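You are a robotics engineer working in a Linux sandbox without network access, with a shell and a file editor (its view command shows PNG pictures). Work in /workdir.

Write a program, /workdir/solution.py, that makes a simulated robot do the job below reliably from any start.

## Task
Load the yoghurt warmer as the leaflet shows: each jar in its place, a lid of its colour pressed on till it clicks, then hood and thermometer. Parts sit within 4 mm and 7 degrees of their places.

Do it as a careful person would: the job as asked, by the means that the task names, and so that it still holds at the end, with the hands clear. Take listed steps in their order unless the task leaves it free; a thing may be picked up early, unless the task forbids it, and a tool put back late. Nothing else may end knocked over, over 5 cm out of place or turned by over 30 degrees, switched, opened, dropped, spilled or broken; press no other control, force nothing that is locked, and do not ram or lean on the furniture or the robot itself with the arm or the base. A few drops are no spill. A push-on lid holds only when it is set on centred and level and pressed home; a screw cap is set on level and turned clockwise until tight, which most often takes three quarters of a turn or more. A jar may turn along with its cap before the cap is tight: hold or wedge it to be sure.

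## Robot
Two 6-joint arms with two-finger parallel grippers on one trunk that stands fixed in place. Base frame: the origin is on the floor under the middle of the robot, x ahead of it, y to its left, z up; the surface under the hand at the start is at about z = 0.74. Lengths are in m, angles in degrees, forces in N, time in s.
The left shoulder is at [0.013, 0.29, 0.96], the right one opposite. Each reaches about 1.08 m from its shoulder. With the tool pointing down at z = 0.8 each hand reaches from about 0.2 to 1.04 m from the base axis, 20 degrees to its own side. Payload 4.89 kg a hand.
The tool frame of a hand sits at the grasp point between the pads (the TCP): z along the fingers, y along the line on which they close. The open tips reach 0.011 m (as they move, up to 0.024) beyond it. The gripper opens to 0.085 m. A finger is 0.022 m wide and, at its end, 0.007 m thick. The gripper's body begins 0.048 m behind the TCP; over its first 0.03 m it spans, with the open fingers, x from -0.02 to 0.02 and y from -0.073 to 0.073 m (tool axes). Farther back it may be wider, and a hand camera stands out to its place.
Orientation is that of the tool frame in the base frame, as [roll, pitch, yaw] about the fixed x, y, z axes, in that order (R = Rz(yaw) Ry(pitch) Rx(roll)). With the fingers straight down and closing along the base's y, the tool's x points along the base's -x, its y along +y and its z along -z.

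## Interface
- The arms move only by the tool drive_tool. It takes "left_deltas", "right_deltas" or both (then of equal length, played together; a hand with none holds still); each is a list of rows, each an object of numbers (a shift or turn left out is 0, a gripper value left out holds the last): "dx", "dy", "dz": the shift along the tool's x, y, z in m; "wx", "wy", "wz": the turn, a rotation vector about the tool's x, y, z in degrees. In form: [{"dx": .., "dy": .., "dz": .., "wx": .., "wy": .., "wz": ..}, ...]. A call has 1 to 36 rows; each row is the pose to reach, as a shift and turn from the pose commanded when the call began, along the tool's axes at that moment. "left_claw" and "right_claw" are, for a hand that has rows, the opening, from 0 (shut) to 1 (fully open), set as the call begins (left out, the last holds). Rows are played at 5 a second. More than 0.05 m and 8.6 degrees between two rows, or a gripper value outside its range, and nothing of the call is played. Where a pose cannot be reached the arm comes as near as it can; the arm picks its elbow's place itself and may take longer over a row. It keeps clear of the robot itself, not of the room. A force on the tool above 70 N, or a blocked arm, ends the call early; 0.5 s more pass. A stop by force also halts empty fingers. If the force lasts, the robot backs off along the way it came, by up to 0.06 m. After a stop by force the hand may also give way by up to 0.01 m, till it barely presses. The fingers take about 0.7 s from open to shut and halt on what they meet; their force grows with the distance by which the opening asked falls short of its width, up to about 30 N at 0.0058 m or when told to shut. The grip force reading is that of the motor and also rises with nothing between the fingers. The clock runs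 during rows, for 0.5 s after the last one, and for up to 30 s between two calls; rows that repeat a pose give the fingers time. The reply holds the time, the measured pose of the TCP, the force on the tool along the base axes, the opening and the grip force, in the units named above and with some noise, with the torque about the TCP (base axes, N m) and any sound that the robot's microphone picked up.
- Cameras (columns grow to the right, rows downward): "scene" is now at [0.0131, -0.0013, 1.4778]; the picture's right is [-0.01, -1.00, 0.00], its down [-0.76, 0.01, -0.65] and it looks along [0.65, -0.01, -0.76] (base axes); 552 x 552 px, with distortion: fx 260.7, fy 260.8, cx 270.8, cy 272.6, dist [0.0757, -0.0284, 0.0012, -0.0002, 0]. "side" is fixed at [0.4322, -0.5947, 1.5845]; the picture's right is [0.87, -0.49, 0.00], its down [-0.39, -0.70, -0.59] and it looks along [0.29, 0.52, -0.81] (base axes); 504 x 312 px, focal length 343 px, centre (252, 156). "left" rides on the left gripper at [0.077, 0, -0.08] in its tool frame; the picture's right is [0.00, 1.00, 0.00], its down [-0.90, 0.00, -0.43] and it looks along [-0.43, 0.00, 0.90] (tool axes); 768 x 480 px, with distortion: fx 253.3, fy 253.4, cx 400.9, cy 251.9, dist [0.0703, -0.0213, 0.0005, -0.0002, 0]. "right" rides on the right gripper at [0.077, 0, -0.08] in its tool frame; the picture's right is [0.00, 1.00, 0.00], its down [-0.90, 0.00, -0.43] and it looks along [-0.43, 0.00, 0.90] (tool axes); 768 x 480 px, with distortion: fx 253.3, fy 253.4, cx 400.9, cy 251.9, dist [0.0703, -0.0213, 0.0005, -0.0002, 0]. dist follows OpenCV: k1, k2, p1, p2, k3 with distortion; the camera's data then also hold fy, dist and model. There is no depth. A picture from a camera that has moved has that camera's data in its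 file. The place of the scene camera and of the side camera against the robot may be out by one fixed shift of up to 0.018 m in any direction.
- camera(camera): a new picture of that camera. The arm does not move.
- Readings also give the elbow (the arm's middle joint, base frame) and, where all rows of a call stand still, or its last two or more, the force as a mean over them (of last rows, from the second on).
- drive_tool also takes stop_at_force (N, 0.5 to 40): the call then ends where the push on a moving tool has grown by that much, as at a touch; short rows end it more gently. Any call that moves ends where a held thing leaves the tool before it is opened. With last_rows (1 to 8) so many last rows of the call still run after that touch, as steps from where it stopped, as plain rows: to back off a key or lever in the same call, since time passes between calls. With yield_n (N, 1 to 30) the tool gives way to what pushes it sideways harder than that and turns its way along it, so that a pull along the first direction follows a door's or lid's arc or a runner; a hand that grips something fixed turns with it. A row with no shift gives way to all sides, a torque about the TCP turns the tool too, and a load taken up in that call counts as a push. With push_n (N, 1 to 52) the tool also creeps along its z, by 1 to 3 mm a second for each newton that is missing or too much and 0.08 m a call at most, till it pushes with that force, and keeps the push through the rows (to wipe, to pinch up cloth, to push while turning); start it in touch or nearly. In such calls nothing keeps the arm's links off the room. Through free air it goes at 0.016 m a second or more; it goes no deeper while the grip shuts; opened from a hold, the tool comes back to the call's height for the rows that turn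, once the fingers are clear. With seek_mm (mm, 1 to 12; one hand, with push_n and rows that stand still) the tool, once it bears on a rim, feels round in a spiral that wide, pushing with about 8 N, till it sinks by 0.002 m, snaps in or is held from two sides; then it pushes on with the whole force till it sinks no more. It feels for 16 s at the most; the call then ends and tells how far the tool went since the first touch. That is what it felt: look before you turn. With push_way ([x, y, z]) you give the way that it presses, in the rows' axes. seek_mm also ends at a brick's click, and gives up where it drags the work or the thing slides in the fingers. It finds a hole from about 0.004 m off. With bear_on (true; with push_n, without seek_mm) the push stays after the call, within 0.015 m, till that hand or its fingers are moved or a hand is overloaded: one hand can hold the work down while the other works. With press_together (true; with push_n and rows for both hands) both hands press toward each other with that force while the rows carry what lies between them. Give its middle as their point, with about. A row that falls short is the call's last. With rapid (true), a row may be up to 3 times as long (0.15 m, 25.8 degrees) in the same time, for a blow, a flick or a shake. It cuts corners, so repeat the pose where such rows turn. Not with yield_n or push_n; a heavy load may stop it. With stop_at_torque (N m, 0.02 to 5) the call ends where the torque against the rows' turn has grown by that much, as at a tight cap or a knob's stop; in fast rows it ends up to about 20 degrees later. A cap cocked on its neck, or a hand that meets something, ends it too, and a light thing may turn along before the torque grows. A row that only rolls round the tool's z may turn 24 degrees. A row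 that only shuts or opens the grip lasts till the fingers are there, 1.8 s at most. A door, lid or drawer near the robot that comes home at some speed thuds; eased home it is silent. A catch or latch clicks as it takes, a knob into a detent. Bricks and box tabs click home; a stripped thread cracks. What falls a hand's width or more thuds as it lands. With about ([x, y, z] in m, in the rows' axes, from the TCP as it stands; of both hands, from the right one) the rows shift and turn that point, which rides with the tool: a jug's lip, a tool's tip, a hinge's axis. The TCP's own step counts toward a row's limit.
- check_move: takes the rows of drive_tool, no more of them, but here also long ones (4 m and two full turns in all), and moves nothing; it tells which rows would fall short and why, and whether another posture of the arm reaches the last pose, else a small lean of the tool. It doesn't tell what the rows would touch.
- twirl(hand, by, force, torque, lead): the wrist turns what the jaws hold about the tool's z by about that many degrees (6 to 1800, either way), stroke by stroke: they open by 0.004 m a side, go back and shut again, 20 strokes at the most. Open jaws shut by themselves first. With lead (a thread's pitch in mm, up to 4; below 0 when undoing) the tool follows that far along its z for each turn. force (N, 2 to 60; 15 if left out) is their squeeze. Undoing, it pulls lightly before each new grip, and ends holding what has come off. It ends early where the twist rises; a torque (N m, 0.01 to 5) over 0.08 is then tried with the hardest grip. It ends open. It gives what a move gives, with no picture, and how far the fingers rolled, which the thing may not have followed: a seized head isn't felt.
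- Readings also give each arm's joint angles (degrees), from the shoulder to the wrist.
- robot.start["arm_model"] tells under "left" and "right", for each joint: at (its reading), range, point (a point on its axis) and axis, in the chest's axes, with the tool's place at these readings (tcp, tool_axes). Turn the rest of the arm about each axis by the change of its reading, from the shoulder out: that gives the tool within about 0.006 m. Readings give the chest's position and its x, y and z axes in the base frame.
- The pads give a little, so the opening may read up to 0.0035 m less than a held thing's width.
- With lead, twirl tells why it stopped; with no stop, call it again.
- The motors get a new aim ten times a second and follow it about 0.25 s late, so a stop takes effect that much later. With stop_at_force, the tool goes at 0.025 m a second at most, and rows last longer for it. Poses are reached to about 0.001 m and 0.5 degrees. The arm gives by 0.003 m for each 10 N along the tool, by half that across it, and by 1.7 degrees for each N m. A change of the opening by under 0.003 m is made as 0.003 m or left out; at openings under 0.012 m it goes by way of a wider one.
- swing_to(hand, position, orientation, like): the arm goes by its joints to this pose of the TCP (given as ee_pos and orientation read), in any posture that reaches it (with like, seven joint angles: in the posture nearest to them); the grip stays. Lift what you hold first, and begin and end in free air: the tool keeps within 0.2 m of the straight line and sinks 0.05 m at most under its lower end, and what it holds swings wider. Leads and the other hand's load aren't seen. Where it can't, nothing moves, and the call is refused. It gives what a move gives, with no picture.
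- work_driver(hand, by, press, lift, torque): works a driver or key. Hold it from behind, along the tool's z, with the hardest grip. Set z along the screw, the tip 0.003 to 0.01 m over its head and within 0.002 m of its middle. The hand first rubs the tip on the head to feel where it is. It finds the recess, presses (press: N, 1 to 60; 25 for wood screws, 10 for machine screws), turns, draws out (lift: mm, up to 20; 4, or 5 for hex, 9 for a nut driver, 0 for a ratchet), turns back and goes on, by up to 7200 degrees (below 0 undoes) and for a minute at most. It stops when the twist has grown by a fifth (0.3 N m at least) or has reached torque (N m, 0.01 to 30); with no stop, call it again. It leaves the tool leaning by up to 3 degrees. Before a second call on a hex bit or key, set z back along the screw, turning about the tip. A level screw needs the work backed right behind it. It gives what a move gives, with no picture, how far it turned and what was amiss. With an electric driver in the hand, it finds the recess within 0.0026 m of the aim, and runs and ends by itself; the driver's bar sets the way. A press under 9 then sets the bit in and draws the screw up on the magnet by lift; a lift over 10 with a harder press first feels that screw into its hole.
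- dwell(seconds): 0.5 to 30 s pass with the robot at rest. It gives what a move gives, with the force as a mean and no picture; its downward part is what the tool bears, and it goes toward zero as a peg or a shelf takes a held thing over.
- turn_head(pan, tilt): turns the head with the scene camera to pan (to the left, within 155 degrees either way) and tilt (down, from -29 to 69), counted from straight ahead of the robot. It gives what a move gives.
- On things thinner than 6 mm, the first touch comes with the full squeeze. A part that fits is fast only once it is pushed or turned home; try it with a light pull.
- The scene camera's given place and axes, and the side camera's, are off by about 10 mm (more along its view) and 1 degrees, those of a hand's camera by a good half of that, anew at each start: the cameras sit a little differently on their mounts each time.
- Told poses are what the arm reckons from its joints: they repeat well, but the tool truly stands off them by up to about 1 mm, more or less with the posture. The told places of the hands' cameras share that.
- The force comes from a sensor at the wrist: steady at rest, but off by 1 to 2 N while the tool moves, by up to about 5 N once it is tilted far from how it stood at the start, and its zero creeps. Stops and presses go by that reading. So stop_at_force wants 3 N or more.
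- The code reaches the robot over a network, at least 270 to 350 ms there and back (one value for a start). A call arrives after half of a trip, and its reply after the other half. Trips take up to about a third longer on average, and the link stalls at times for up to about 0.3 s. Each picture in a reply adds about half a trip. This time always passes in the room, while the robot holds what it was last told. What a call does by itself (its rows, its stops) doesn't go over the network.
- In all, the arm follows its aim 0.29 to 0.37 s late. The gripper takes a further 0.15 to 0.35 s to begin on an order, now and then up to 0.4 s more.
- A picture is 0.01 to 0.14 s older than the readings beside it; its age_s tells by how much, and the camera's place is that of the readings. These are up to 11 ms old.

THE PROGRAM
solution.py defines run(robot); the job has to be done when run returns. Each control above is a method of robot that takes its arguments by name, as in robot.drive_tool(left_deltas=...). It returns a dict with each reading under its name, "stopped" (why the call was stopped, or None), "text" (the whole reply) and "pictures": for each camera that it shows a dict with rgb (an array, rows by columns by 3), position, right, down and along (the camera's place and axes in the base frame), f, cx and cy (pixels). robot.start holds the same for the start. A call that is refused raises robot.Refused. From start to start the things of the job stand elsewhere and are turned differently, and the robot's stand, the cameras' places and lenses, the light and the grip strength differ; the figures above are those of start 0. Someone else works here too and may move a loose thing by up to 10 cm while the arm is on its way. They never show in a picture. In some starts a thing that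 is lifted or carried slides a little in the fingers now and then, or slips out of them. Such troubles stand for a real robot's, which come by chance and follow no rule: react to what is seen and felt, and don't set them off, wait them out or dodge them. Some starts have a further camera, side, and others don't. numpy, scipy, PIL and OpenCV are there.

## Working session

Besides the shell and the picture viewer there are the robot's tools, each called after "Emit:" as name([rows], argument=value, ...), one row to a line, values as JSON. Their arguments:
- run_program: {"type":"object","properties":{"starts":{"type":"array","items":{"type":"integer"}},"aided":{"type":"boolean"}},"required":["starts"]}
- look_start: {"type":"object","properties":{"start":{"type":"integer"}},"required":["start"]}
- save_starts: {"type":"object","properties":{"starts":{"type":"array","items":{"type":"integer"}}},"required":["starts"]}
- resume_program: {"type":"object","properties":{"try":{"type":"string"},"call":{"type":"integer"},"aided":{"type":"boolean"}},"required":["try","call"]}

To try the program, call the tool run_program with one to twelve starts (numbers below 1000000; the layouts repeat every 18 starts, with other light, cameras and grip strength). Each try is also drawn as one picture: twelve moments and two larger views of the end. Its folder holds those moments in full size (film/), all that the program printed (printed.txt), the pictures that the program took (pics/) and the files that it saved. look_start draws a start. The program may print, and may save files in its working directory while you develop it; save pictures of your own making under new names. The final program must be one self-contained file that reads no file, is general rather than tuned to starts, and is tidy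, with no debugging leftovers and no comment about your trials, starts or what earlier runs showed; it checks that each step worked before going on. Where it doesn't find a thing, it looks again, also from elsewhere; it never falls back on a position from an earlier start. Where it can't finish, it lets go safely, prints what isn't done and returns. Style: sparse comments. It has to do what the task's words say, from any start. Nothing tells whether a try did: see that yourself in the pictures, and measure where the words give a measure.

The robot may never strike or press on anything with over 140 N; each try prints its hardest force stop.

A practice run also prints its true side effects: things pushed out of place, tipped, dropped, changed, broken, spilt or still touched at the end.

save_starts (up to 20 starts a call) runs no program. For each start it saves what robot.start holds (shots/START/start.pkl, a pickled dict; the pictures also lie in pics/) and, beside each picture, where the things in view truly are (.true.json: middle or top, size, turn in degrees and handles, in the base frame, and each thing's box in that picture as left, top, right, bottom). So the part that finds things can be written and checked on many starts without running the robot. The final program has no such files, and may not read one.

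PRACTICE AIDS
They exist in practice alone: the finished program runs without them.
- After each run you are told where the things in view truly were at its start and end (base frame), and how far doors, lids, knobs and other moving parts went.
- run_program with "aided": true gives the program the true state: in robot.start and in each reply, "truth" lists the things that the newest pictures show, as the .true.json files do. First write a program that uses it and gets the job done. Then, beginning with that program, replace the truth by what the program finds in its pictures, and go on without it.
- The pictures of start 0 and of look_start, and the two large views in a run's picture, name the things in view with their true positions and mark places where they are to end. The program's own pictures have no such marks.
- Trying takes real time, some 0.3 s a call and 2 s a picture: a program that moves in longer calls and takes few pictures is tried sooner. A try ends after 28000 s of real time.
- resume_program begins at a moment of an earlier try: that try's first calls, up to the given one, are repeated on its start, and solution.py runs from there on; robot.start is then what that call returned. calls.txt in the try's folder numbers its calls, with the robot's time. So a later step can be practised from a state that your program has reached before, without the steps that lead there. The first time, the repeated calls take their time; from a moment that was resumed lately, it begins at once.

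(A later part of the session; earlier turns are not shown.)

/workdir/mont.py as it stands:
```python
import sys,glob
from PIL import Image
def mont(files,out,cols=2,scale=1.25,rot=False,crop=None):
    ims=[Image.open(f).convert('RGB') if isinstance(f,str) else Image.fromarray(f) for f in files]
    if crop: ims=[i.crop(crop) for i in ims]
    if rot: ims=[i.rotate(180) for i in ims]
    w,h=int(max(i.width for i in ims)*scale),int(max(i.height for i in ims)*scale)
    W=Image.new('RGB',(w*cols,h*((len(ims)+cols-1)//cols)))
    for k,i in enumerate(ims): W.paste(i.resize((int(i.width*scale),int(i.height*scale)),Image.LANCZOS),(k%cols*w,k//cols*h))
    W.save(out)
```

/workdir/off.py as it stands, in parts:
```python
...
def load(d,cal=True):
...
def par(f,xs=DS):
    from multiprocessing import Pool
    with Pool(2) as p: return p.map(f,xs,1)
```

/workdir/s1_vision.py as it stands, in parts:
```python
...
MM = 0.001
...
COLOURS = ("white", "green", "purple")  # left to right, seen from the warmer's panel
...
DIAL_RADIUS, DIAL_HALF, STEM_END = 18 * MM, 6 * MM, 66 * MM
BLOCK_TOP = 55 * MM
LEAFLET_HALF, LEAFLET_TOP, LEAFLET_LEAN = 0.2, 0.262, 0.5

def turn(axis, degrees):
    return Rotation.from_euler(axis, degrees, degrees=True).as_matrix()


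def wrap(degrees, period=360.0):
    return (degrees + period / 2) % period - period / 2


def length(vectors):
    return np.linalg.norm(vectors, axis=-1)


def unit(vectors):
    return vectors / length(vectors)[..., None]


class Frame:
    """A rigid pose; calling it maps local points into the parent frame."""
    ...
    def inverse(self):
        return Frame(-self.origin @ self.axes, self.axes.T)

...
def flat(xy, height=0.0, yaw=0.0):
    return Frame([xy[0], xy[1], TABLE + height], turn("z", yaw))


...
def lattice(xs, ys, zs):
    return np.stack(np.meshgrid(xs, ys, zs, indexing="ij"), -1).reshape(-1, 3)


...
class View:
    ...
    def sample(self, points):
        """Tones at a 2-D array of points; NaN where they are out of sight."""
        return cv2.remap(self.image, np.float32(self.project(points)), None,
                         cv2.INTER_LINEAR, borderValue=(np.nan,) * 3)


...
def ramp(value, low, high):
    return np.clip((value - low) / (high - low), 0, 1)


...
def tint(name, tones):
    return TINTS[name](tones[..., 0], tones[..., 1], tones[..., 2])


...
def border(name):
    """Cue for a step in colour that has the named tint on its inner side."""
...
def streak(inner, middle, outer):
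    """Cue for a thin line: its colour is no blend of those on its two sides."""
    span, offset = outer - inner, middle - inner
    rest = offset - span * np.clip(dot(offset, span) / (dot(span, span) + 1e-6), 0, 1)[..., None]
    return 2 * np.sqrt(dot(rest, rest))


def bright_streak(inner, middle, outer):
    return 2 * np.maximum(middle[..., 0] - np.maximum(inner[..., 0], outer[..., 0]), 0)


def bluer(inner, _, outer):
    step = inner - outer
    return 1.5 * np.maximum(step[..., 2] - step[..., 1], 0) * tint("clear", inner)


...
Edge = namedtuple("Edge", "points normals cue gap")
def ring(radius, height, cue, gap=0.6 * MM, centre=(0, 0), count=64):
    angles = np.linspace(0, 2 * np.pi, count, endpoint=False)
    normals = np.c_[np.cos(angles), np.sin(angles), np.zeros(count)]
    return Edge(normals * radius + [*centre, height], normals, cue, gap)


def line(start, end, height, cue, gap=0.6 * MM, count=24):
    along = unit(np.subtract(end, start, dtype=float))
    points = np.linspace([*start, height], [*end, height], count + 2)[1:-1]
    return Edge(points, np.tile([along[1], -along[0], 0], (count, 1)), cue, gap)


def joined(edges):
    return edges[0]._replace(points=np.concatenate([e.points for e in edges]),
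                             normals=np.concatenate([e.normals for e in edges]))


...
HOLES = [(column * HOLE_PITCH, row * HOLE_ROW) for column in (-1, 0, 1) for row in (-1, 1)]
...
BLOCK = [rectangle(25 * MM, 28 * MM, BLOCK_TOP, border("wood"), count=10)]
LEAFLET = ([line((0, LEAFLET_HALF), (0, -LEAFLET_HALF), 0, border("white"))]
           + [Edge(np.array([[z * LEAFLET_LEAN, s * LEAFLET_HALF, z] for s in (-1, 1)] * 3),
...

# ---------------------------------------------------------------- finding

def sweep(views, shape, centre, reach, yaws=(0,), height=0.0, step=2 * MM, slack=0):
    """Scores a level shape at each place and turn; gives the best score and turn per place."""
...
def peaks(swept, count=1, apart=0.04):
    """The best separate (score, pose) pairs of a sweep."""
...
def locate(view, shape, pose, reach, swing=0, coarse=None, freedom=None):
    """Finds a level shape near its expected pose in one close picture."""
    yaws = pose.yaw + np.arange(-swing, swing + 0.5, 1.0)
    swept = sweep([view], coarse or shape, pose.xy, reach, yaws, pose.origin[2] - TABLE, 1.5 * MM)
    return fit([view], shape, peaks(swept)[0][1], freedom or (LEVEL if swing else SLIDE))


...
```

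View /workdir/v/b.png

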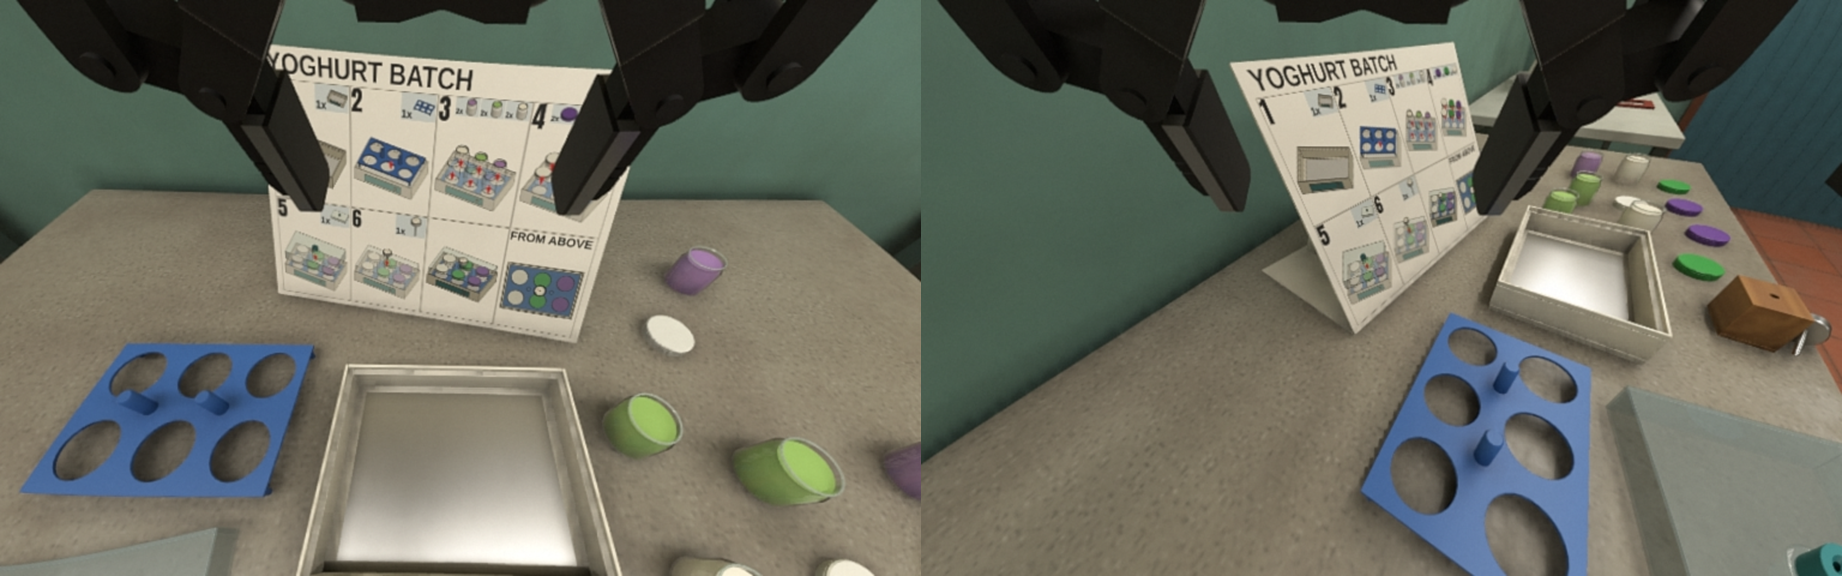

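View /workdir/v/a.png

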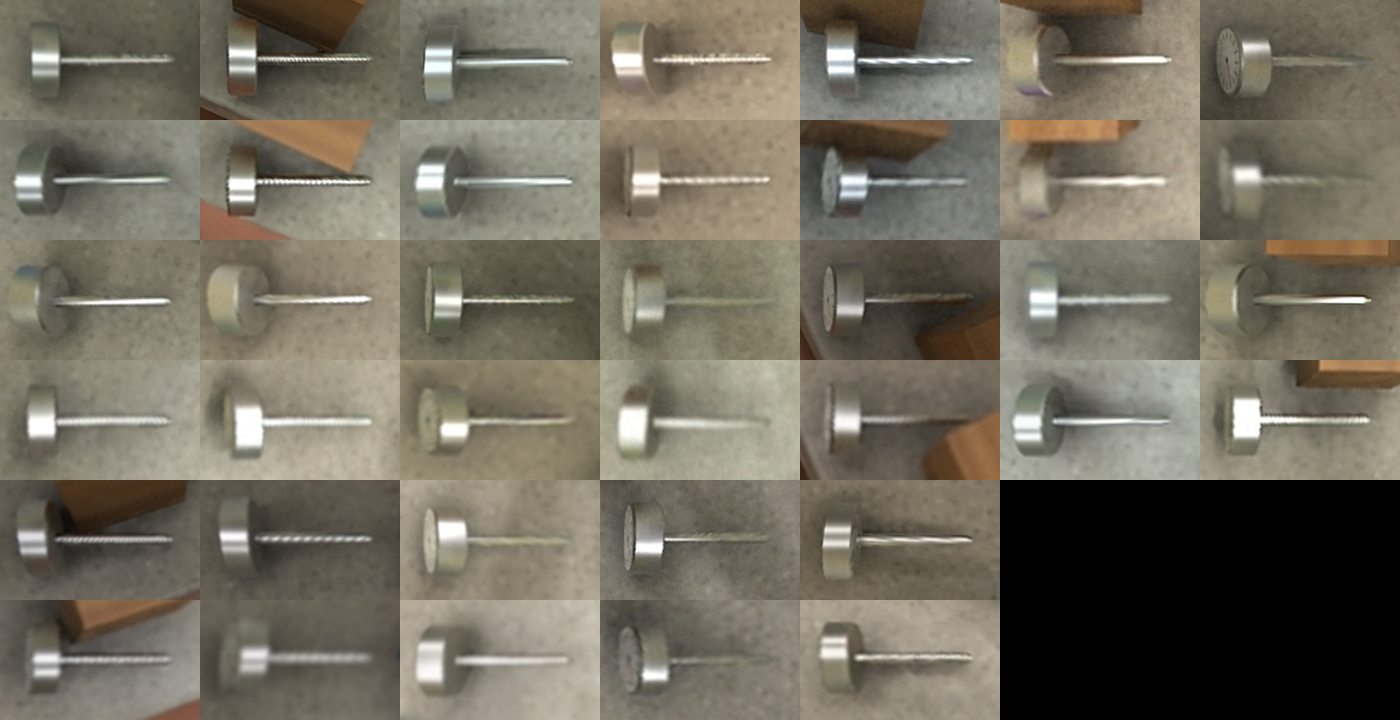

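```bash
cd /workdir && grep -v '^\[' runs/004_start1/log.txt | cut -c1-230 | sed 's/ T \[[^]]*\]//; s/ None {}//; s/move t //' | sed -n '2,75p'
```

```text
5.7 [0.8495, 0.5002, 0.8998] e [-0.5  0.2 -0.2] [-0.  -0.1 -0.1] F [0.1, 0.0, -0.5] [0.69, 0.31, -0.4] w 0.0853 0.0
7.0 [0.8494, 0.5002, 0.8999] e [-0.6 -0.1 -0.1] [-0.  -0.1 -0.1] F [0.1, -0.3, -0.5] None w 0.0853 0.0
8.3 [0.8494, 0.5002, 0.8999] e [-0.6 -0.4 -0.1] [-0.  -0.1 -0.1] F [-0.1, -0.3, -0.5] None w 0.0853 0.1
9.7 [0.8493, 0.5012, 0.8999] e [-0.7  0.3 -0.1] [-0.  -0.1 -0.1] F [0.5, 0.0, -0.3] None w 0.0853 0.1
11.0 [0.8493, 0.5012, 0.8999] e [-0.7  0.  -0.1] [-0.  -0.1 -0.1] F [0.5, -0.3, -0.2] None w 0.0853 0.1
12.3 [0.8493, 0.5012, 0.8999] e [-0.7 -0.3 -0.1] [-0.  -0.1 -0.1] F [0.5, -0.2, -0.1] None w 0.0853 0.1
13.6 [0.8499, 0.5023, 0.8998] e [-0.1  0.5 -0.2] [-0.  -0.1 -0.1] F [0.2, -0.2, 0.0] None w 0.0853 0.1
14.9 [0.8499, 0.5023, 0.8998] e [-0.1  0.2 -0.2] [-0.  -0.1 -0.1] F [0.4, -0.3, 0.2] None w 0.0853 0.1
16.2 [0.8499, 0.5023, 0.8998] e [-0.1 -0.1 -0.2] [-0.  -0.1 -0.1] F [0.2, -0.3, 0.1] None w 0.0853 0.0
17.6 [0.8499, 0.5034, 0.8999] e [-0.1  0.7 -0.1] [-0.  -0.1 -0.1] F [0.3, -0.3, -0.3] None w 0.0853 0.2
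18.9 [0.8499, 0.5033, 0.8999] e [-0.1  0.3 -0.1] [-0.  -0.1 -0.1] F [0.5, -0.1, -0.2] None w 0.0853 0.1
20.2 [0.8497, 0.503, 0.8945] e [-0.3  0.  -0.5] [-0.  -0.1 -0.1] F [0.3, -0.1, 0.0] None w 0.0853 0.0
21.5 [0.8498, 0.5034, 0.8895] e [-0.2  0.4 -0.5] [-0.  -0.  -0.1] F [0.1, -0.2, 0.2] None w 0.0853 0.1
22.8 [0.8496, 0.5032, 0.8845] e [-0.4  0.2 -0.5] [-0.  -0.1 -0.1] F [0.2, 0.1, 0.1] None w 0.0853 0.1
24.1 [0.85, 0.5031, 0.8796] e [-0.   0.1 -0.4] [-0.  -0.1 -0.1] F [0.5, 0.2, 0.1] None w 0.0853 0.1
25.4 [0.8497, 0.5031, 0.8747] e [-0.3  0.1 -0.3] [-0.  -0.  -0.1] F [0.6, 0.2, 0.1] None w 0.0853 0.1
26.8 [0.8497, 0.5031, 0.8698] e [-0.3  0.1 -0.2] [-0.  -0.1 -0.1] F [0.4, -0.1, -0.1] None w 0.0853 0.1
RACK
28.7 [0.7098, 0.4627, 0.8297] e [-0.2  0.2 -0.3] [-0.  -0.1  0.4] F [0.9, -0.1, -0.3] None w 0.0853 0.1
30.9 [0.709, 0.4626, 0.8058] e [-1.   0.1 20.8] [-0.   0.   0.3] F [0.2, 0.1, -0.7] None w 0.0855 0.1 stopped in row 2 (left hand): the force on the tool changed by as much as was asked; the commanded 
grip t 32.5 [0.7103, 0.4626, 0.8138] e [1.3 0.  8. ] [-0.  -0.3 -0.1] F [-2.4, 0.0, 18.4] [-1.49, -0.52, 8.4] w 0.0715 11.9
33.7 [0.7102, 0.462, 0.8599] e [ 0.2 -0.5 -0.1] [-0.1  0.1 -0.1] F [0.5, -0.2, -0.7] None w 0.0689 0.1 stopped in row 2 (left hand): the held thing left the tool; the commanded pose is now the measured 
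TRUTH jar rack [0.71, 0.463, 0.769] -91.0 0 [0.74, 0.798]
36.9 [0.6622, 0.1815, 0.8498] e [-0.1  0.  -0.2] [-0.1  0.2 -0.1] F [0.3, 0.1, 0.2] None w 0.0684 0.2
TRUTH jar rack [0.71, 0.463, 0.769] -91.0 0 [0.74, 0.798]
40.9 [0.6626, 0.1819, 0.7849] e [ 0.3  0.4 -0.1] [-0.1  0.1 -0.1] F [0.2, 0.0, 0.4] None w 0.0684 0.1
grip t 42.4 [0.6626, 0.1819, 0.7849] e [ 0.3  0.4 -0.1] [-0.1  0.1 -0.1] F [0.2, 0.1, 0.2] [0.28, 0.01, 0.28] w 0.0853 0.0
44.0 [0.6628, 0.1817, 0.8694] e [ 0.5  0.2 -0.6] [-0.2  0.1 -0.1] F [0.7, 0.0, -0.7] None w 0.0853 0.1
TRUTH jar rack [0.71, 0.463, 0.769] -91.0 0 [0.74, 0.798]
JAR
47.2 [0.6973, -0.0038, 0.8601] e [0.3 1.1 0.1] [-0.2  0.1 -0.2] F [0.2, -0.1, -0.5] None w 0.0684 0.0
50.2 [0.6972, -0.0039, 0.7964] e [ 0.2  1.  -0.5] [-0.2  0.1 -0.2] F [0.5, 0.2, 0.2] None w 0.0684 0.1
grip t 51.9 [0.6975, -0.0049, 0.7966] e [ 0.5  0.  -0.3] [-0.2  0.1 -0.2] F [0.4, -0.3, 0.1] [0.38, -0.09, 0.13] w 0.0491 28.4
54.1 [0.6972, -0.0043, 0.8819] e [ 0.2  0.6 -0. ] [-0.1  0.2 -0.2] F [0.6, -0.5, -1.9] None w 0.0491 27.9
TRUTH pandan yoghurt jar [0.697, -0.004, 0.854] 166.0 0 [0.825, 0.883]
57.5 [0.6989, 0.182, 0.882] e [-0.4  0.5  0.1] [ 0.2  0.1 -0.2] F [0.6, -0.6, -1.4] None w 0.0491 27.6
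59.0 [0.6993, 0.182, 0.8362] e [ 0.   0.5 -0.7] [ 0.2  0.1 -0.2] F [0.4, 0.1, -0.8] None w 0.0491 28.1
TRUTH pandan yoghurt jar [0.698, 0.182, 0.809] 166.0 0 [0.78, 0.838]
61.9 [0.6996, 0.1819, 0.8065] e [0.3 0.4 9.6] [ 0.2  0.1 -0.2] F [0.4, 0.6, 0.5] None w 0.0491 28.4 stopped in row 2 (left hand): the force on the tool changed by as much as was asked; the commanded po
grip t 63.5 [0.6996, 0.1819, 0.8065] e [0. 0. 0.] [0. 0. 0.] F [0.3, 0.1, 0.1] [0.44, 0.19, 0.11] w 0.0588 0.1
64.8 [0.6988, 0.1819, 0.8694] e [-0.5  0.4 -0.6] [-0.  -0.   0.1] F [0.6, 0.2, -0.8] None w 0.0588 0.1
TRUTH pandan yoghurt jar [0.699, 0.182, 0.779] 166.0 0 [0.75, 0.808]
LID
68.0 [0.499, 0.0499, 0.8701] e [ 0.3 -0.9  0.1] [0.  0.  0.3] F [1.1, 0.5, -0.6] None w 0.0689 0.0
70.1 [0.4992, 0.0497, 0.7726] e [ 0.5 -1.1 -0.1] [-0.  -0.1  0.2] F [0.4, -0.2, -0.2] None w 0.0689 0.2
71.9 [0.4997, 0.0498, 0.757] e [ 1.  -1.   4.3] [-0.  -0.1  0.2] F [0.2, 0.1, 1.3] None w 0.0689 0.7 stopped in row 1 (left hand): the force on the tool changed by as much as was asked; the commanded po
73.2 [0.4984, 0.0512, 0.7625] e [-0.3  0.4 -0.2] [0. 0. 0.] F [0.5, 0.0, -0.6] None w 0.0689 0.0
grip t 75.0 [0.4984, 0.0512, 0.7625] e [-0.3  0.4 -0.2] [0. 0. 0.] F [0.5, 0.2, -0.7] [0.36, 0.03, -0.69] w 0.0533 27.8
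76.9 [0.4979, 0.051, 0.8479] e [-0.8  0.2  0.2] [0. 0. 0.] F [0.4, 0.2, -0.8] None w 0.0533 27.9
TRUTH jar lid [0.498, 0.051, 0.832] -24.0 0 [0.825, 0.838]
80.7 [0.6988, 0.1819, 0.8476] e [-0.5  0.4 -0.1] [-0.4 -0.1  0.2] F [0.0, 0.2, 0.1] None w 0.0533 27.9
TRUTH jar lid [0.698, 0.182, 0.832] -84.0 0 [0.825, 0.838]
83.4 [0.6992, 0.1819, 0.8225] e [-0.1  0.4  9.8] [-0.3 -0.1  0.3] F [0.2, -0.4, 1.7] None w 0.0533 27.7 stopped in row 1 (left hand): the force on the tool changed by as much as was asked; the commanded
TRUTH jar lid [0.699, 0.182, 0.807] -84.0 0 [0.8, 0.813]
86.6 [0.7001, 0.1819, 0.8139] e [ 0.9  0.  -8.6] [-0.1 -0.3 -0.1] F [-3.8, 2.1, 23.9] [-1.53, 1.27, 17.72] w 0.0525 27.5 None {'heard': 'snap'}
TRUTH jar lid [0.699, 0.182, 0.805] -79.0 0 [0.799, 0.812]
grip t 89.0 [0.7005, 0.1821, 0.8126] e [ 0.4  0.2 -1.3] [0. 0. 0.] F [0.3, -0.1, -0.1] [-0.02, -0.07, 0.71] w 0.0616 0.0
90.4 [0.6983, 0.1815, 0.8488] e [ -1.    0.  -11.2] [0.3 0.6 0. ] F [0.5, -0.1, -0.7] None w 0.0616 0.1
TRUTH jar lid [0.699, 0.182, 0.805] -79.0 0 [0.799, 0.812]
grip t 92.8 [0.6982, 0.1815, 0.8488] e [ -1.1   0.  -11.2] [0.3 0.6 0. ] F [0.1, -0.4, -0.6] [0.32, -0.14, -0.51] w 0.0125 0.0
94.5 [0.6979, 0.1812, 0.8365] e [-1.4 -0.3 16.5] [0.3 0.6 0. ] F [-0.2, -0.3, 1.3] None w 0.0125 0.1 stopped in row 2 (left hand): the force on the tool changed by as much as was asked; the commanded po
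98.2 [0.6988, 0.1812, 0.8358] e [ 0.9  0.  -0.7] [ 0.1 -0.5  0. ] F [-8.1, 2.1, 49.4] [-8.25, 2.14, 40.56] w 0.0125 9.0
100.1 [0.6991, 0.1815, 0.8567] e [ -0.2   0.  -23.3] [-0.   0.2  0. ] F [0.6, 0.1, -0.7] None w 0.0853 0.1
TRUTH jar lid [0.7, 0.182, 0.805] -79.0 0 [0.799, 0.812]
HOOD
103.3 [0.5164, 0.4739, 0.8567] e [ -0.1   0.9 -23.3] [-0.4  0.3 -0.2] F [0.4, -0.2, -0.4] None w 0.0512 0.0
106.5 [0.5166, 0.4736, 0.7991] e [ 0.1  0.6 -6.5] [ 0.1  0.  -0.3] F [-8.7, -3.0, 44.8] None w 0.0567 16.0
grip t 108.2 [0.5173, 0.4734, 0.8015] e [ 0.8  0.4 -4.1] [ 0.1  0.  -0.3] F [-7.5, -3.2, 53.8] [-9.03, -3.02, 49.38] w 0.0473 26.3
109.6 [0.5163, 0.4735, 0.8268] e [ -0.2   0.5 -68.8] [-0.2  0.5 -0.4] F [0.4, -0.2, -2.7] None w 0.0281 27.7 stopped in row 3 (left hand): the held thing left the tool; the commanded pose is now the mea
TRUTH warmer hood [0.515, 0.473, 0.793] 101.0 0 [0.762, 0.824]
114.4 [0.6621, 0.1814, 0.8955] e [-0.2 -0.1 -0.1] [-0.   0.1  0.2] F [0.5, 0.3, -2.5] None w 0.0281 28.1
115.8 [0.6625, 0.1817, 0.867] e [0.2 0.2 1.4] [-0.3 -0.2  0.2] F [-0.1, 0.8, 1.0] None w 0.0281 27.9
TRUTH warmer hood [0.663, 0.182, 0.833] 91.0 7 [0.791, 0.874]
117.5 [0.6627, 0.1815, 0.8667] e [ 0.4  0.  31.1] [-0.3 -0.4  0.2] F [0.6, 0.0, -2.0] None w 0.0281 27.8 stopped in row 1 (left hand): the force on the tool changed by as much as was asked; the commanded
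```

```bash
cd /workdir && export OMP_NUM_THREADS=1 && python - <<'E'
import pickle
from mont import mont
fs=['p03_left_pandan','p04_left_pandan','p06_left_lid','p07_left_lid','p12_left_hood','p13_left_hood']
mont([pickle.load(open(f'runs/004_start1/{f}.pkl','rb'))['pictures']['left']['rgb'] for f in fs],'v/a.png',cols=3,scale=.8,rot=True)
r=pickle.load(open('shots/0/start.pkl','rb'));print(r['arm_model']['left'])
E
```

```text
{'at': [20.15, 11.7, 0.0, 87.69, 99.4, 90.01, 20.11], 'range': [[-170.0, 170.0], [-95.0, 112.0], [0.0, 0.0], [2.0, 164.0], [-66.0, 273.0], [-170.0, 170.0], [-175.0, 175.0]], 'point': [[0.06, 0.42, 0.0], [0.0125, 0.2904, 0.0], [0.0125, 0.2904, 0.0], [0.1385, 0.3837, 0.4162], [0.5016, 0.2505, 0.3522], [0.4579, 0.1313, 0.3522], [0.5518, 0.0969, 0.2522]], 'axis': [[0.0, 0.0, -1.0], [0.3444, 0.9388, 0.0], [0.0, 0.0, 0.0], [0.3444, 0.9388, 0.0], [-0.3444, -0.9388, 0.0], [0.9388, -0.3444, 0.0002], [-0.0002, -0.0001, 1.0]], 'slides': [False, False, False, False, False, False, False], 'tcp': [0.5518, 0.0969, 0.1102], 'tool_axes': [[-1.0, 0.0006, -0.0002], [0.0006, 1.0, 0.0001], [0.0002, 0.0001, -1.0]]}
```

View /workdir/v/a.png

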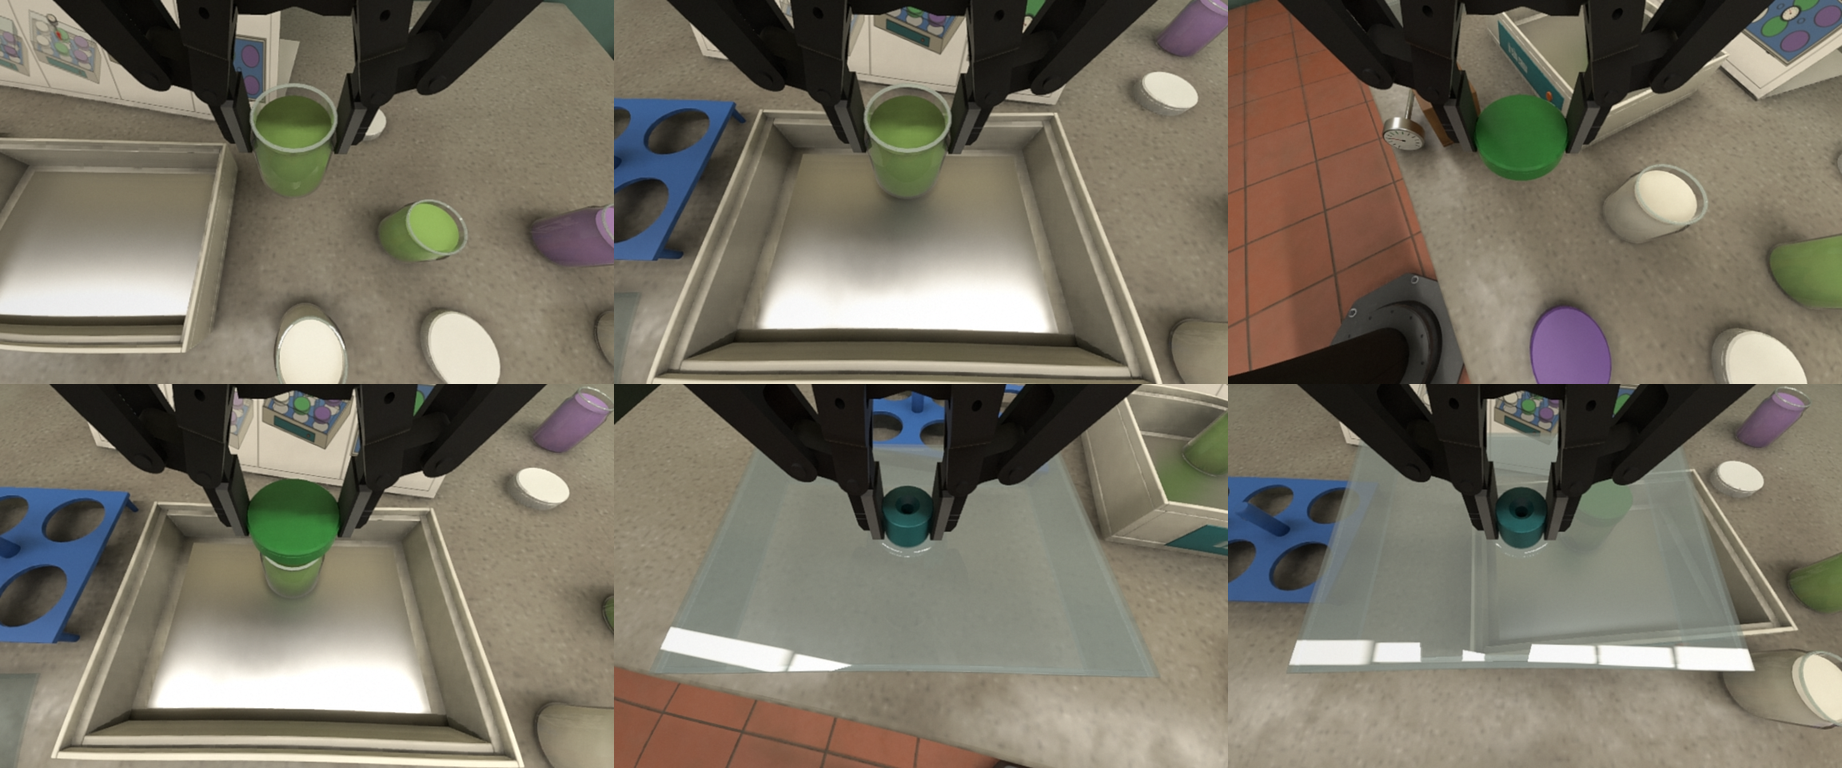

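```bash
cd /workdir && export OMP_NUM_THREADS=1 && python - <<'E'
s=open('s1_vision.py').read()
s=s.replace("LEAFLET_HALF, LEAFLET_TOP, LEAFLET_LEAN = 0.2, 0.262, 0.5","LEAFLET_HALF, LEAFLET_SLANT, LEAFLET_SLOPE = 0.21, 0.3, 60")
a=s.index("LEAFLET = ([line");b=s.index("# ---------------------------------------------------------------- finding")
s=s[:a]+'''PAGE = Frame([0, 0, 6 * MM], turn("y", -LEAFLET_SLOPE))
LEAFLET = ([line((0, LEAFLET_HALF), (0, -LEAFLET_HALF), PAGE.origin[2], border("white"), 2 * MM)]
           + [Edge(PAGE([[up, s * LEAFLET_HALF, 0] for s in (-1, 1)] * 3),
                   np.array([[0.0, s, 0] for s in (-1, 1)] * 3), border("white"), 2 * MM)
              for up in (0.02, 0.08, 0.15, 0.23)])
STEM = line((DIAL_HALF + MM, 0), (STEM_END, 0), DIAL_RADIUS, bright_streak, 3.5 * MM, 20)
THERMOMETER = [STEM, joined([line((x, -x), (x, x), 35 * MM, brighter, MM, 6)
                             for x in (-DIAL_HALF, DIAL_HALF)])]
THERMOMETER_COARSE = [STEM, line((0, -5 * MM), (0, 5 * MM), 35 * MM, bright_streak, 9 * MM, 8)]


'''+s[b:]
s=s.replace('''def bluer(''','''def brighter(inner, _, outer):
    return np.maximum(inner[..., 0] - outer[..., 0], 0)


def bluer(''')
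open('s1_vision.py','w').write(s)
E
cat > t6.py <<'E'
from off import *
from itertools import permutations
def job(d):
    V,T=load(d);sv=V['left'][:4]+V['right'][:4];P=pickle.load(open('v/big_'+os.path.basename(d),'rb'));o=d[-2:]
    pk=peaks(sweep(sv,LEAFLET,(.9,.1),(.3,.4),range(-40,41,1),step=2.5*MM),2,.1);L=pk[0][1]
    o+=' L %d/%d'%(pk[0][0]*100,pk[1][0]*100)
    spots=np.array([[.0635+y*.395,-.1515-x*.395,0] for x,y in HOLES])
    sh=lattice(*[np.arange(-12,13,2)*MM]*2,[0]);disc=ring(5*MM,0,None,count=8).points
    pts=(L@PAGE)(sh[:,None,None]+spots[:,None]+disc).reshape(len(sh),-1,3)
    res=[]
    for v in sv:
        t=v.sample(pts).reshape(len(sh),6,8,3)
        sc={c:np.nan_to_num(tint(c,t)).mean(2) for c in COLOURS[1:]}
        sc['white']=np.nan_to_num(ramp(abs(t[...,1])+abs(t[...,2]),.25,.12)).mean(2)
        for p in set(permutations(COLOURS*2)): res.append((np.prod([sc[c][:,i] for i,c in enumerate(p)],0).max(),''.join(c[0] for c in p)))
    res.sort(reverse=True);o+=' %.2f %s'%res[0]+' next %.2f'%[r for r in res if r[1]!=res[0][1]][0][0]
    t=[t for t in T if t['name']=='yoghurt warmer'][0];W=flat(P[0].xy,0,P[0].yaw+(180 if abs(wrap(P[0].yaw-t['yaw']))>90 else 0))
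    for s in(-1,1):
        pts=W(lattice(np.linspace(-.06,.06,25),[s*.083],np.linspace(.014,.032,5)))[None]
        o+=' |'+' '.join('%d'%(np.nan_to_num(tint('teal',v.sample(pts))).mean()*100) for v in sv if unit(W.inverse()(v.camera.origin)-[0,s*.083,.02])[1]*s>.2)
    t=[t for t in T if 'therm' in t['name']][0];F=flat(t['centre'],0,t['yaw']+90)@Frame([-.03,0,0])
    sc,pl,y=sweep(sv,THERMOMETER_COARSE,(.75,.05),(.42,.65),range(0,360,4),step=2*MM)
    mid=pl+.035*np.c_[np.cos(np.radians(y)),np.sin(np.radians(y)),0*y]
    for q in(pl,mid):
      for k in T:
        if k is not t:
            l=abs(flat(k['centre'],0,k['yaw']).inverse()(q)[:,:2]);h=np.array(k['size'][:2])/2+.012
            sc[(l<h).all(1) if h[0]>.06 else length(l)<h[0]]=0
      l=L.inverse()(q);sc[(l[:,0]>-.012)&(abs(l[:,1])<.225)]=0
    pk=peaks((sc,pl,y),2,.08);e=F.inverse()@pk[0][1]
    o+='\t T %d/%d %s'%(pk[0][0]*100,pk[1][0]*100,np.r_[e.xy/MM,e.yaw])
    v=[v for v in V['left'] if v.tag=='thermometer'][0]
    g=locate(v,THERMOMETER,pk[0][1],.02,10,THERMOMETER_COARSE);e=F.inverse()@g.pose
    return o+' s%d %s'%(g.support*100,np.r_[e.xy/MM,e.yaw])
print('\n'.join(par(job)))
E
time python t6.py
```

```text
18 L 43/26 1.00 wwggpp next 0.00 |71 80 |0 0	 T 68/41 [ 1.8  2.  -2. ] s93 [ 1.7  0.2 -0.4]
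19 L 69/33 1.00 wwggpp next 0.00 |39 53 36 |	 T 66/36 [-0.4  1.8 -2. ] s90 [ 0.9 -0.4 -0.1]
20 L 65/31 1.00 wwggpp next 0.00 |73 66 74 |	 T 70/36 [ 1.  -0.5  1. ] s84 [ 1.6  1.8 -1. ]
21 L 56/26 1.00 wwggpp next 0.00 | |0 0 0	 T 62/42 [-0.5 -1.8  2. ] s81 [ 2.2 -0.1 -0.5]
22 L 55/26 1.00 wwggpp next 0.00 | |0 0 0 0	 T 70/39 [ 0.7  2.5 -1. ] s81 [ 1.5  0.9 -0.8]
23 L 58/27 1.00 wwggpp next 0.00 |68 71 37 63 |	 T 63/37 [ 1.   1.5 -1. ] s75 [ 0.2  0.9 -1.1]
24 L 51/26 1.00 wwggpp next 0.00 |77 77 55 38 |0 0	 T 36/27 [-1.  -1.5  4. ] s62 [-5.1 -0.6  2.4]
25 L 69/33 1.00 wwggpp next 0.00 |36 43 54 |	 T 64/37 [0.9 1.1 0. ] s62 [ 6.   1.6 -1.3]
26 L 68/30 1.00 wwggpp next 0.00 |16 7 |	 T 64/42 [ 1.2  1.5 -1. ] s81 [ 2.4  0.5 -0.9]
27 L 68/33 1.00 wwggpp next 0.00 |62 55 20 |	 T 67/45 [-2.  -0.2  1. ] s93 [ 1.6  0.4 -0.3]
28 L 54/27 1.00 wwggpp next 0.00 |42 67 56 22 |	 T 30/26 [-18.5 400.6  65. ] s0 [-43.1 384.  -11. ]
29 L 57/29 1.00 wwggpp next 0.00 |74 76 69 33 |	 T 44/27 [-0.4  1.  -1. ] s68 [-4.9  1.7 -3.9]
t0 L 43/25 1.00 wwggpp next 0.00 |75 79 |0 0	 T 58/33 [ 1.8  2.  -2. ] s87 [ 0.8  0.4 -0.8]
30 L 57/28 1.00 wwggpp next 0.00 |65 79 72 71 |	 T 64/42 [ 1.  -1.5  1. ] s78 [-0.1 -0.3  0.6]
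31 L 62/28 1.00 wwggpp next 0.00 |52 52 25 |	 T 64/37 [-0.3  2.  -3. ] s81 [ 0.5  0.2 -0.5]
32 L 58/28 1.00 wwggpp next 0.00 |63 68 36 61 |	 T 53/18 [-0.6 -0.7 -0. ] s81 [ 0.3 -1.2  0.6]
33 L 50/24 1.00 wwggpp next 0.00 |50 67 73 75 |	 T 38/24 [-0.8 -0.5  2. ] s90 [2.4 0.2 0.5]
34 L 56/24 1.00 wwggpp next 0.00 | |0 0 0 0	 T 53/28 [-1.8  1.  -2. ] s84 [ 1.4  0.4 -2.2]
35 L 57/26 1.00 wwggpp next 0.00 |75 77 56 36 |	 T 51/31 [-1.  -0.6  1. ] s81 [ 1.2  0.3 -0.2]
real	0m44.807s
user	1m22.300s
sys	0m2.339s
```

```bash
cd /workdir && export OMP_NUM_THREADS=1 && cat > t7.py <<'E'
from off import *
def faint(i,m,o): return 3*bright_streak(i,m,o)
def shade(i,m,o): return 1.5*np.maximum(o[...,0]-m[...,0],0)
def odd(i,m,o): return 2*streak(i,m,o)
top=lambda c:line((0, -5 * MM), (0, 5 * MM), 35 * MM, c, 9 * MM, 8)
SH=[[STEM._replace(cue=faint),top(bright_streak)],
    [STEM._replace(cue=faint),top(bright_streak),ring(.02,0,shade,.02,count=12)],
    [STEM,top(bright_streak),ring(.02,0,shade,.02,count=12)]]
def job(d):
    V,T=load(d);sv=V['left'][:4]+V['right'][:4];o=d[-2:]
    L=peaks(sweep(sv,LEAFLET,(.9,.1),(.3,.4),range(-40,41,1),step=2.5*MM),2,.1)[0][1]
    P=pickle.load(open('v/big_'+os.path.basename(d),'rb'));P[-1]=L;pickle.dump(P,open('v/big_'+os.path.basename(d),'wb'))
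    t=[t for t in T if 'therm' in t['name']][0];F=flat(t['centre'],0,t['yaw']+90)@Frame([-.03,0,0])
    for sh in SH:
        sc,pl,y=sweep(sv,sh,(.75,.05),(.42,.65),range(0,360,4),step=2*MM)
        mid=pl+.035*np.c_[np.cos(np.radians(y)),np.sin(np.radians(y)),0*y]
        for q in(pl,mid):
          for k in T:
            if k is not t:
                l=abs(flat(k['centre'],0,k['yaw']).inverse()(q)[:,:2]);h=np.array(k['size'][:2])/2+.012
                sc[(l<h).all(1) if h[0]>.06 else length(l)<h[0]]=0
          l=L.inverse()(q);sc[(l[:,0]>-.012)&(abs(l[:,1])<.225)]=0
        near=length(pl-F.origin)
        o+='  %d/%d'%(sc[near<.008].max()*100,sc[near>.08].max()*100)
    return o
print('\n'.join(par(job)))
E
time python t7.py
```

```text
18  77/51  70/41  64/36
19  71/44  64/42  60/35
20  79/47  72/35  65/27
21  72/52  65/37  59/30
22  75/45  64/35  60/28
23  67/42  59/37  57/30
24  44/41  40/34  34/27
25  73/59  65/46  59/37
26  72/50  64/44  59/35
27  74/47  68/37  63/34
28  30/43  31/43  28/34
29  51/39  44/39  39/30
t0  68/43  64/39  57/32
30  70/49  59/47  56/36
31  70/44  61/37  58/33
32  61/25  56/31  50/23
33  45/40  43/40  38/30
34  61/40  57/35  51/30
35  58/44  55/40  51/30
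real	1m38.076s
user	2m59.769s
sys	0m4.968s
```

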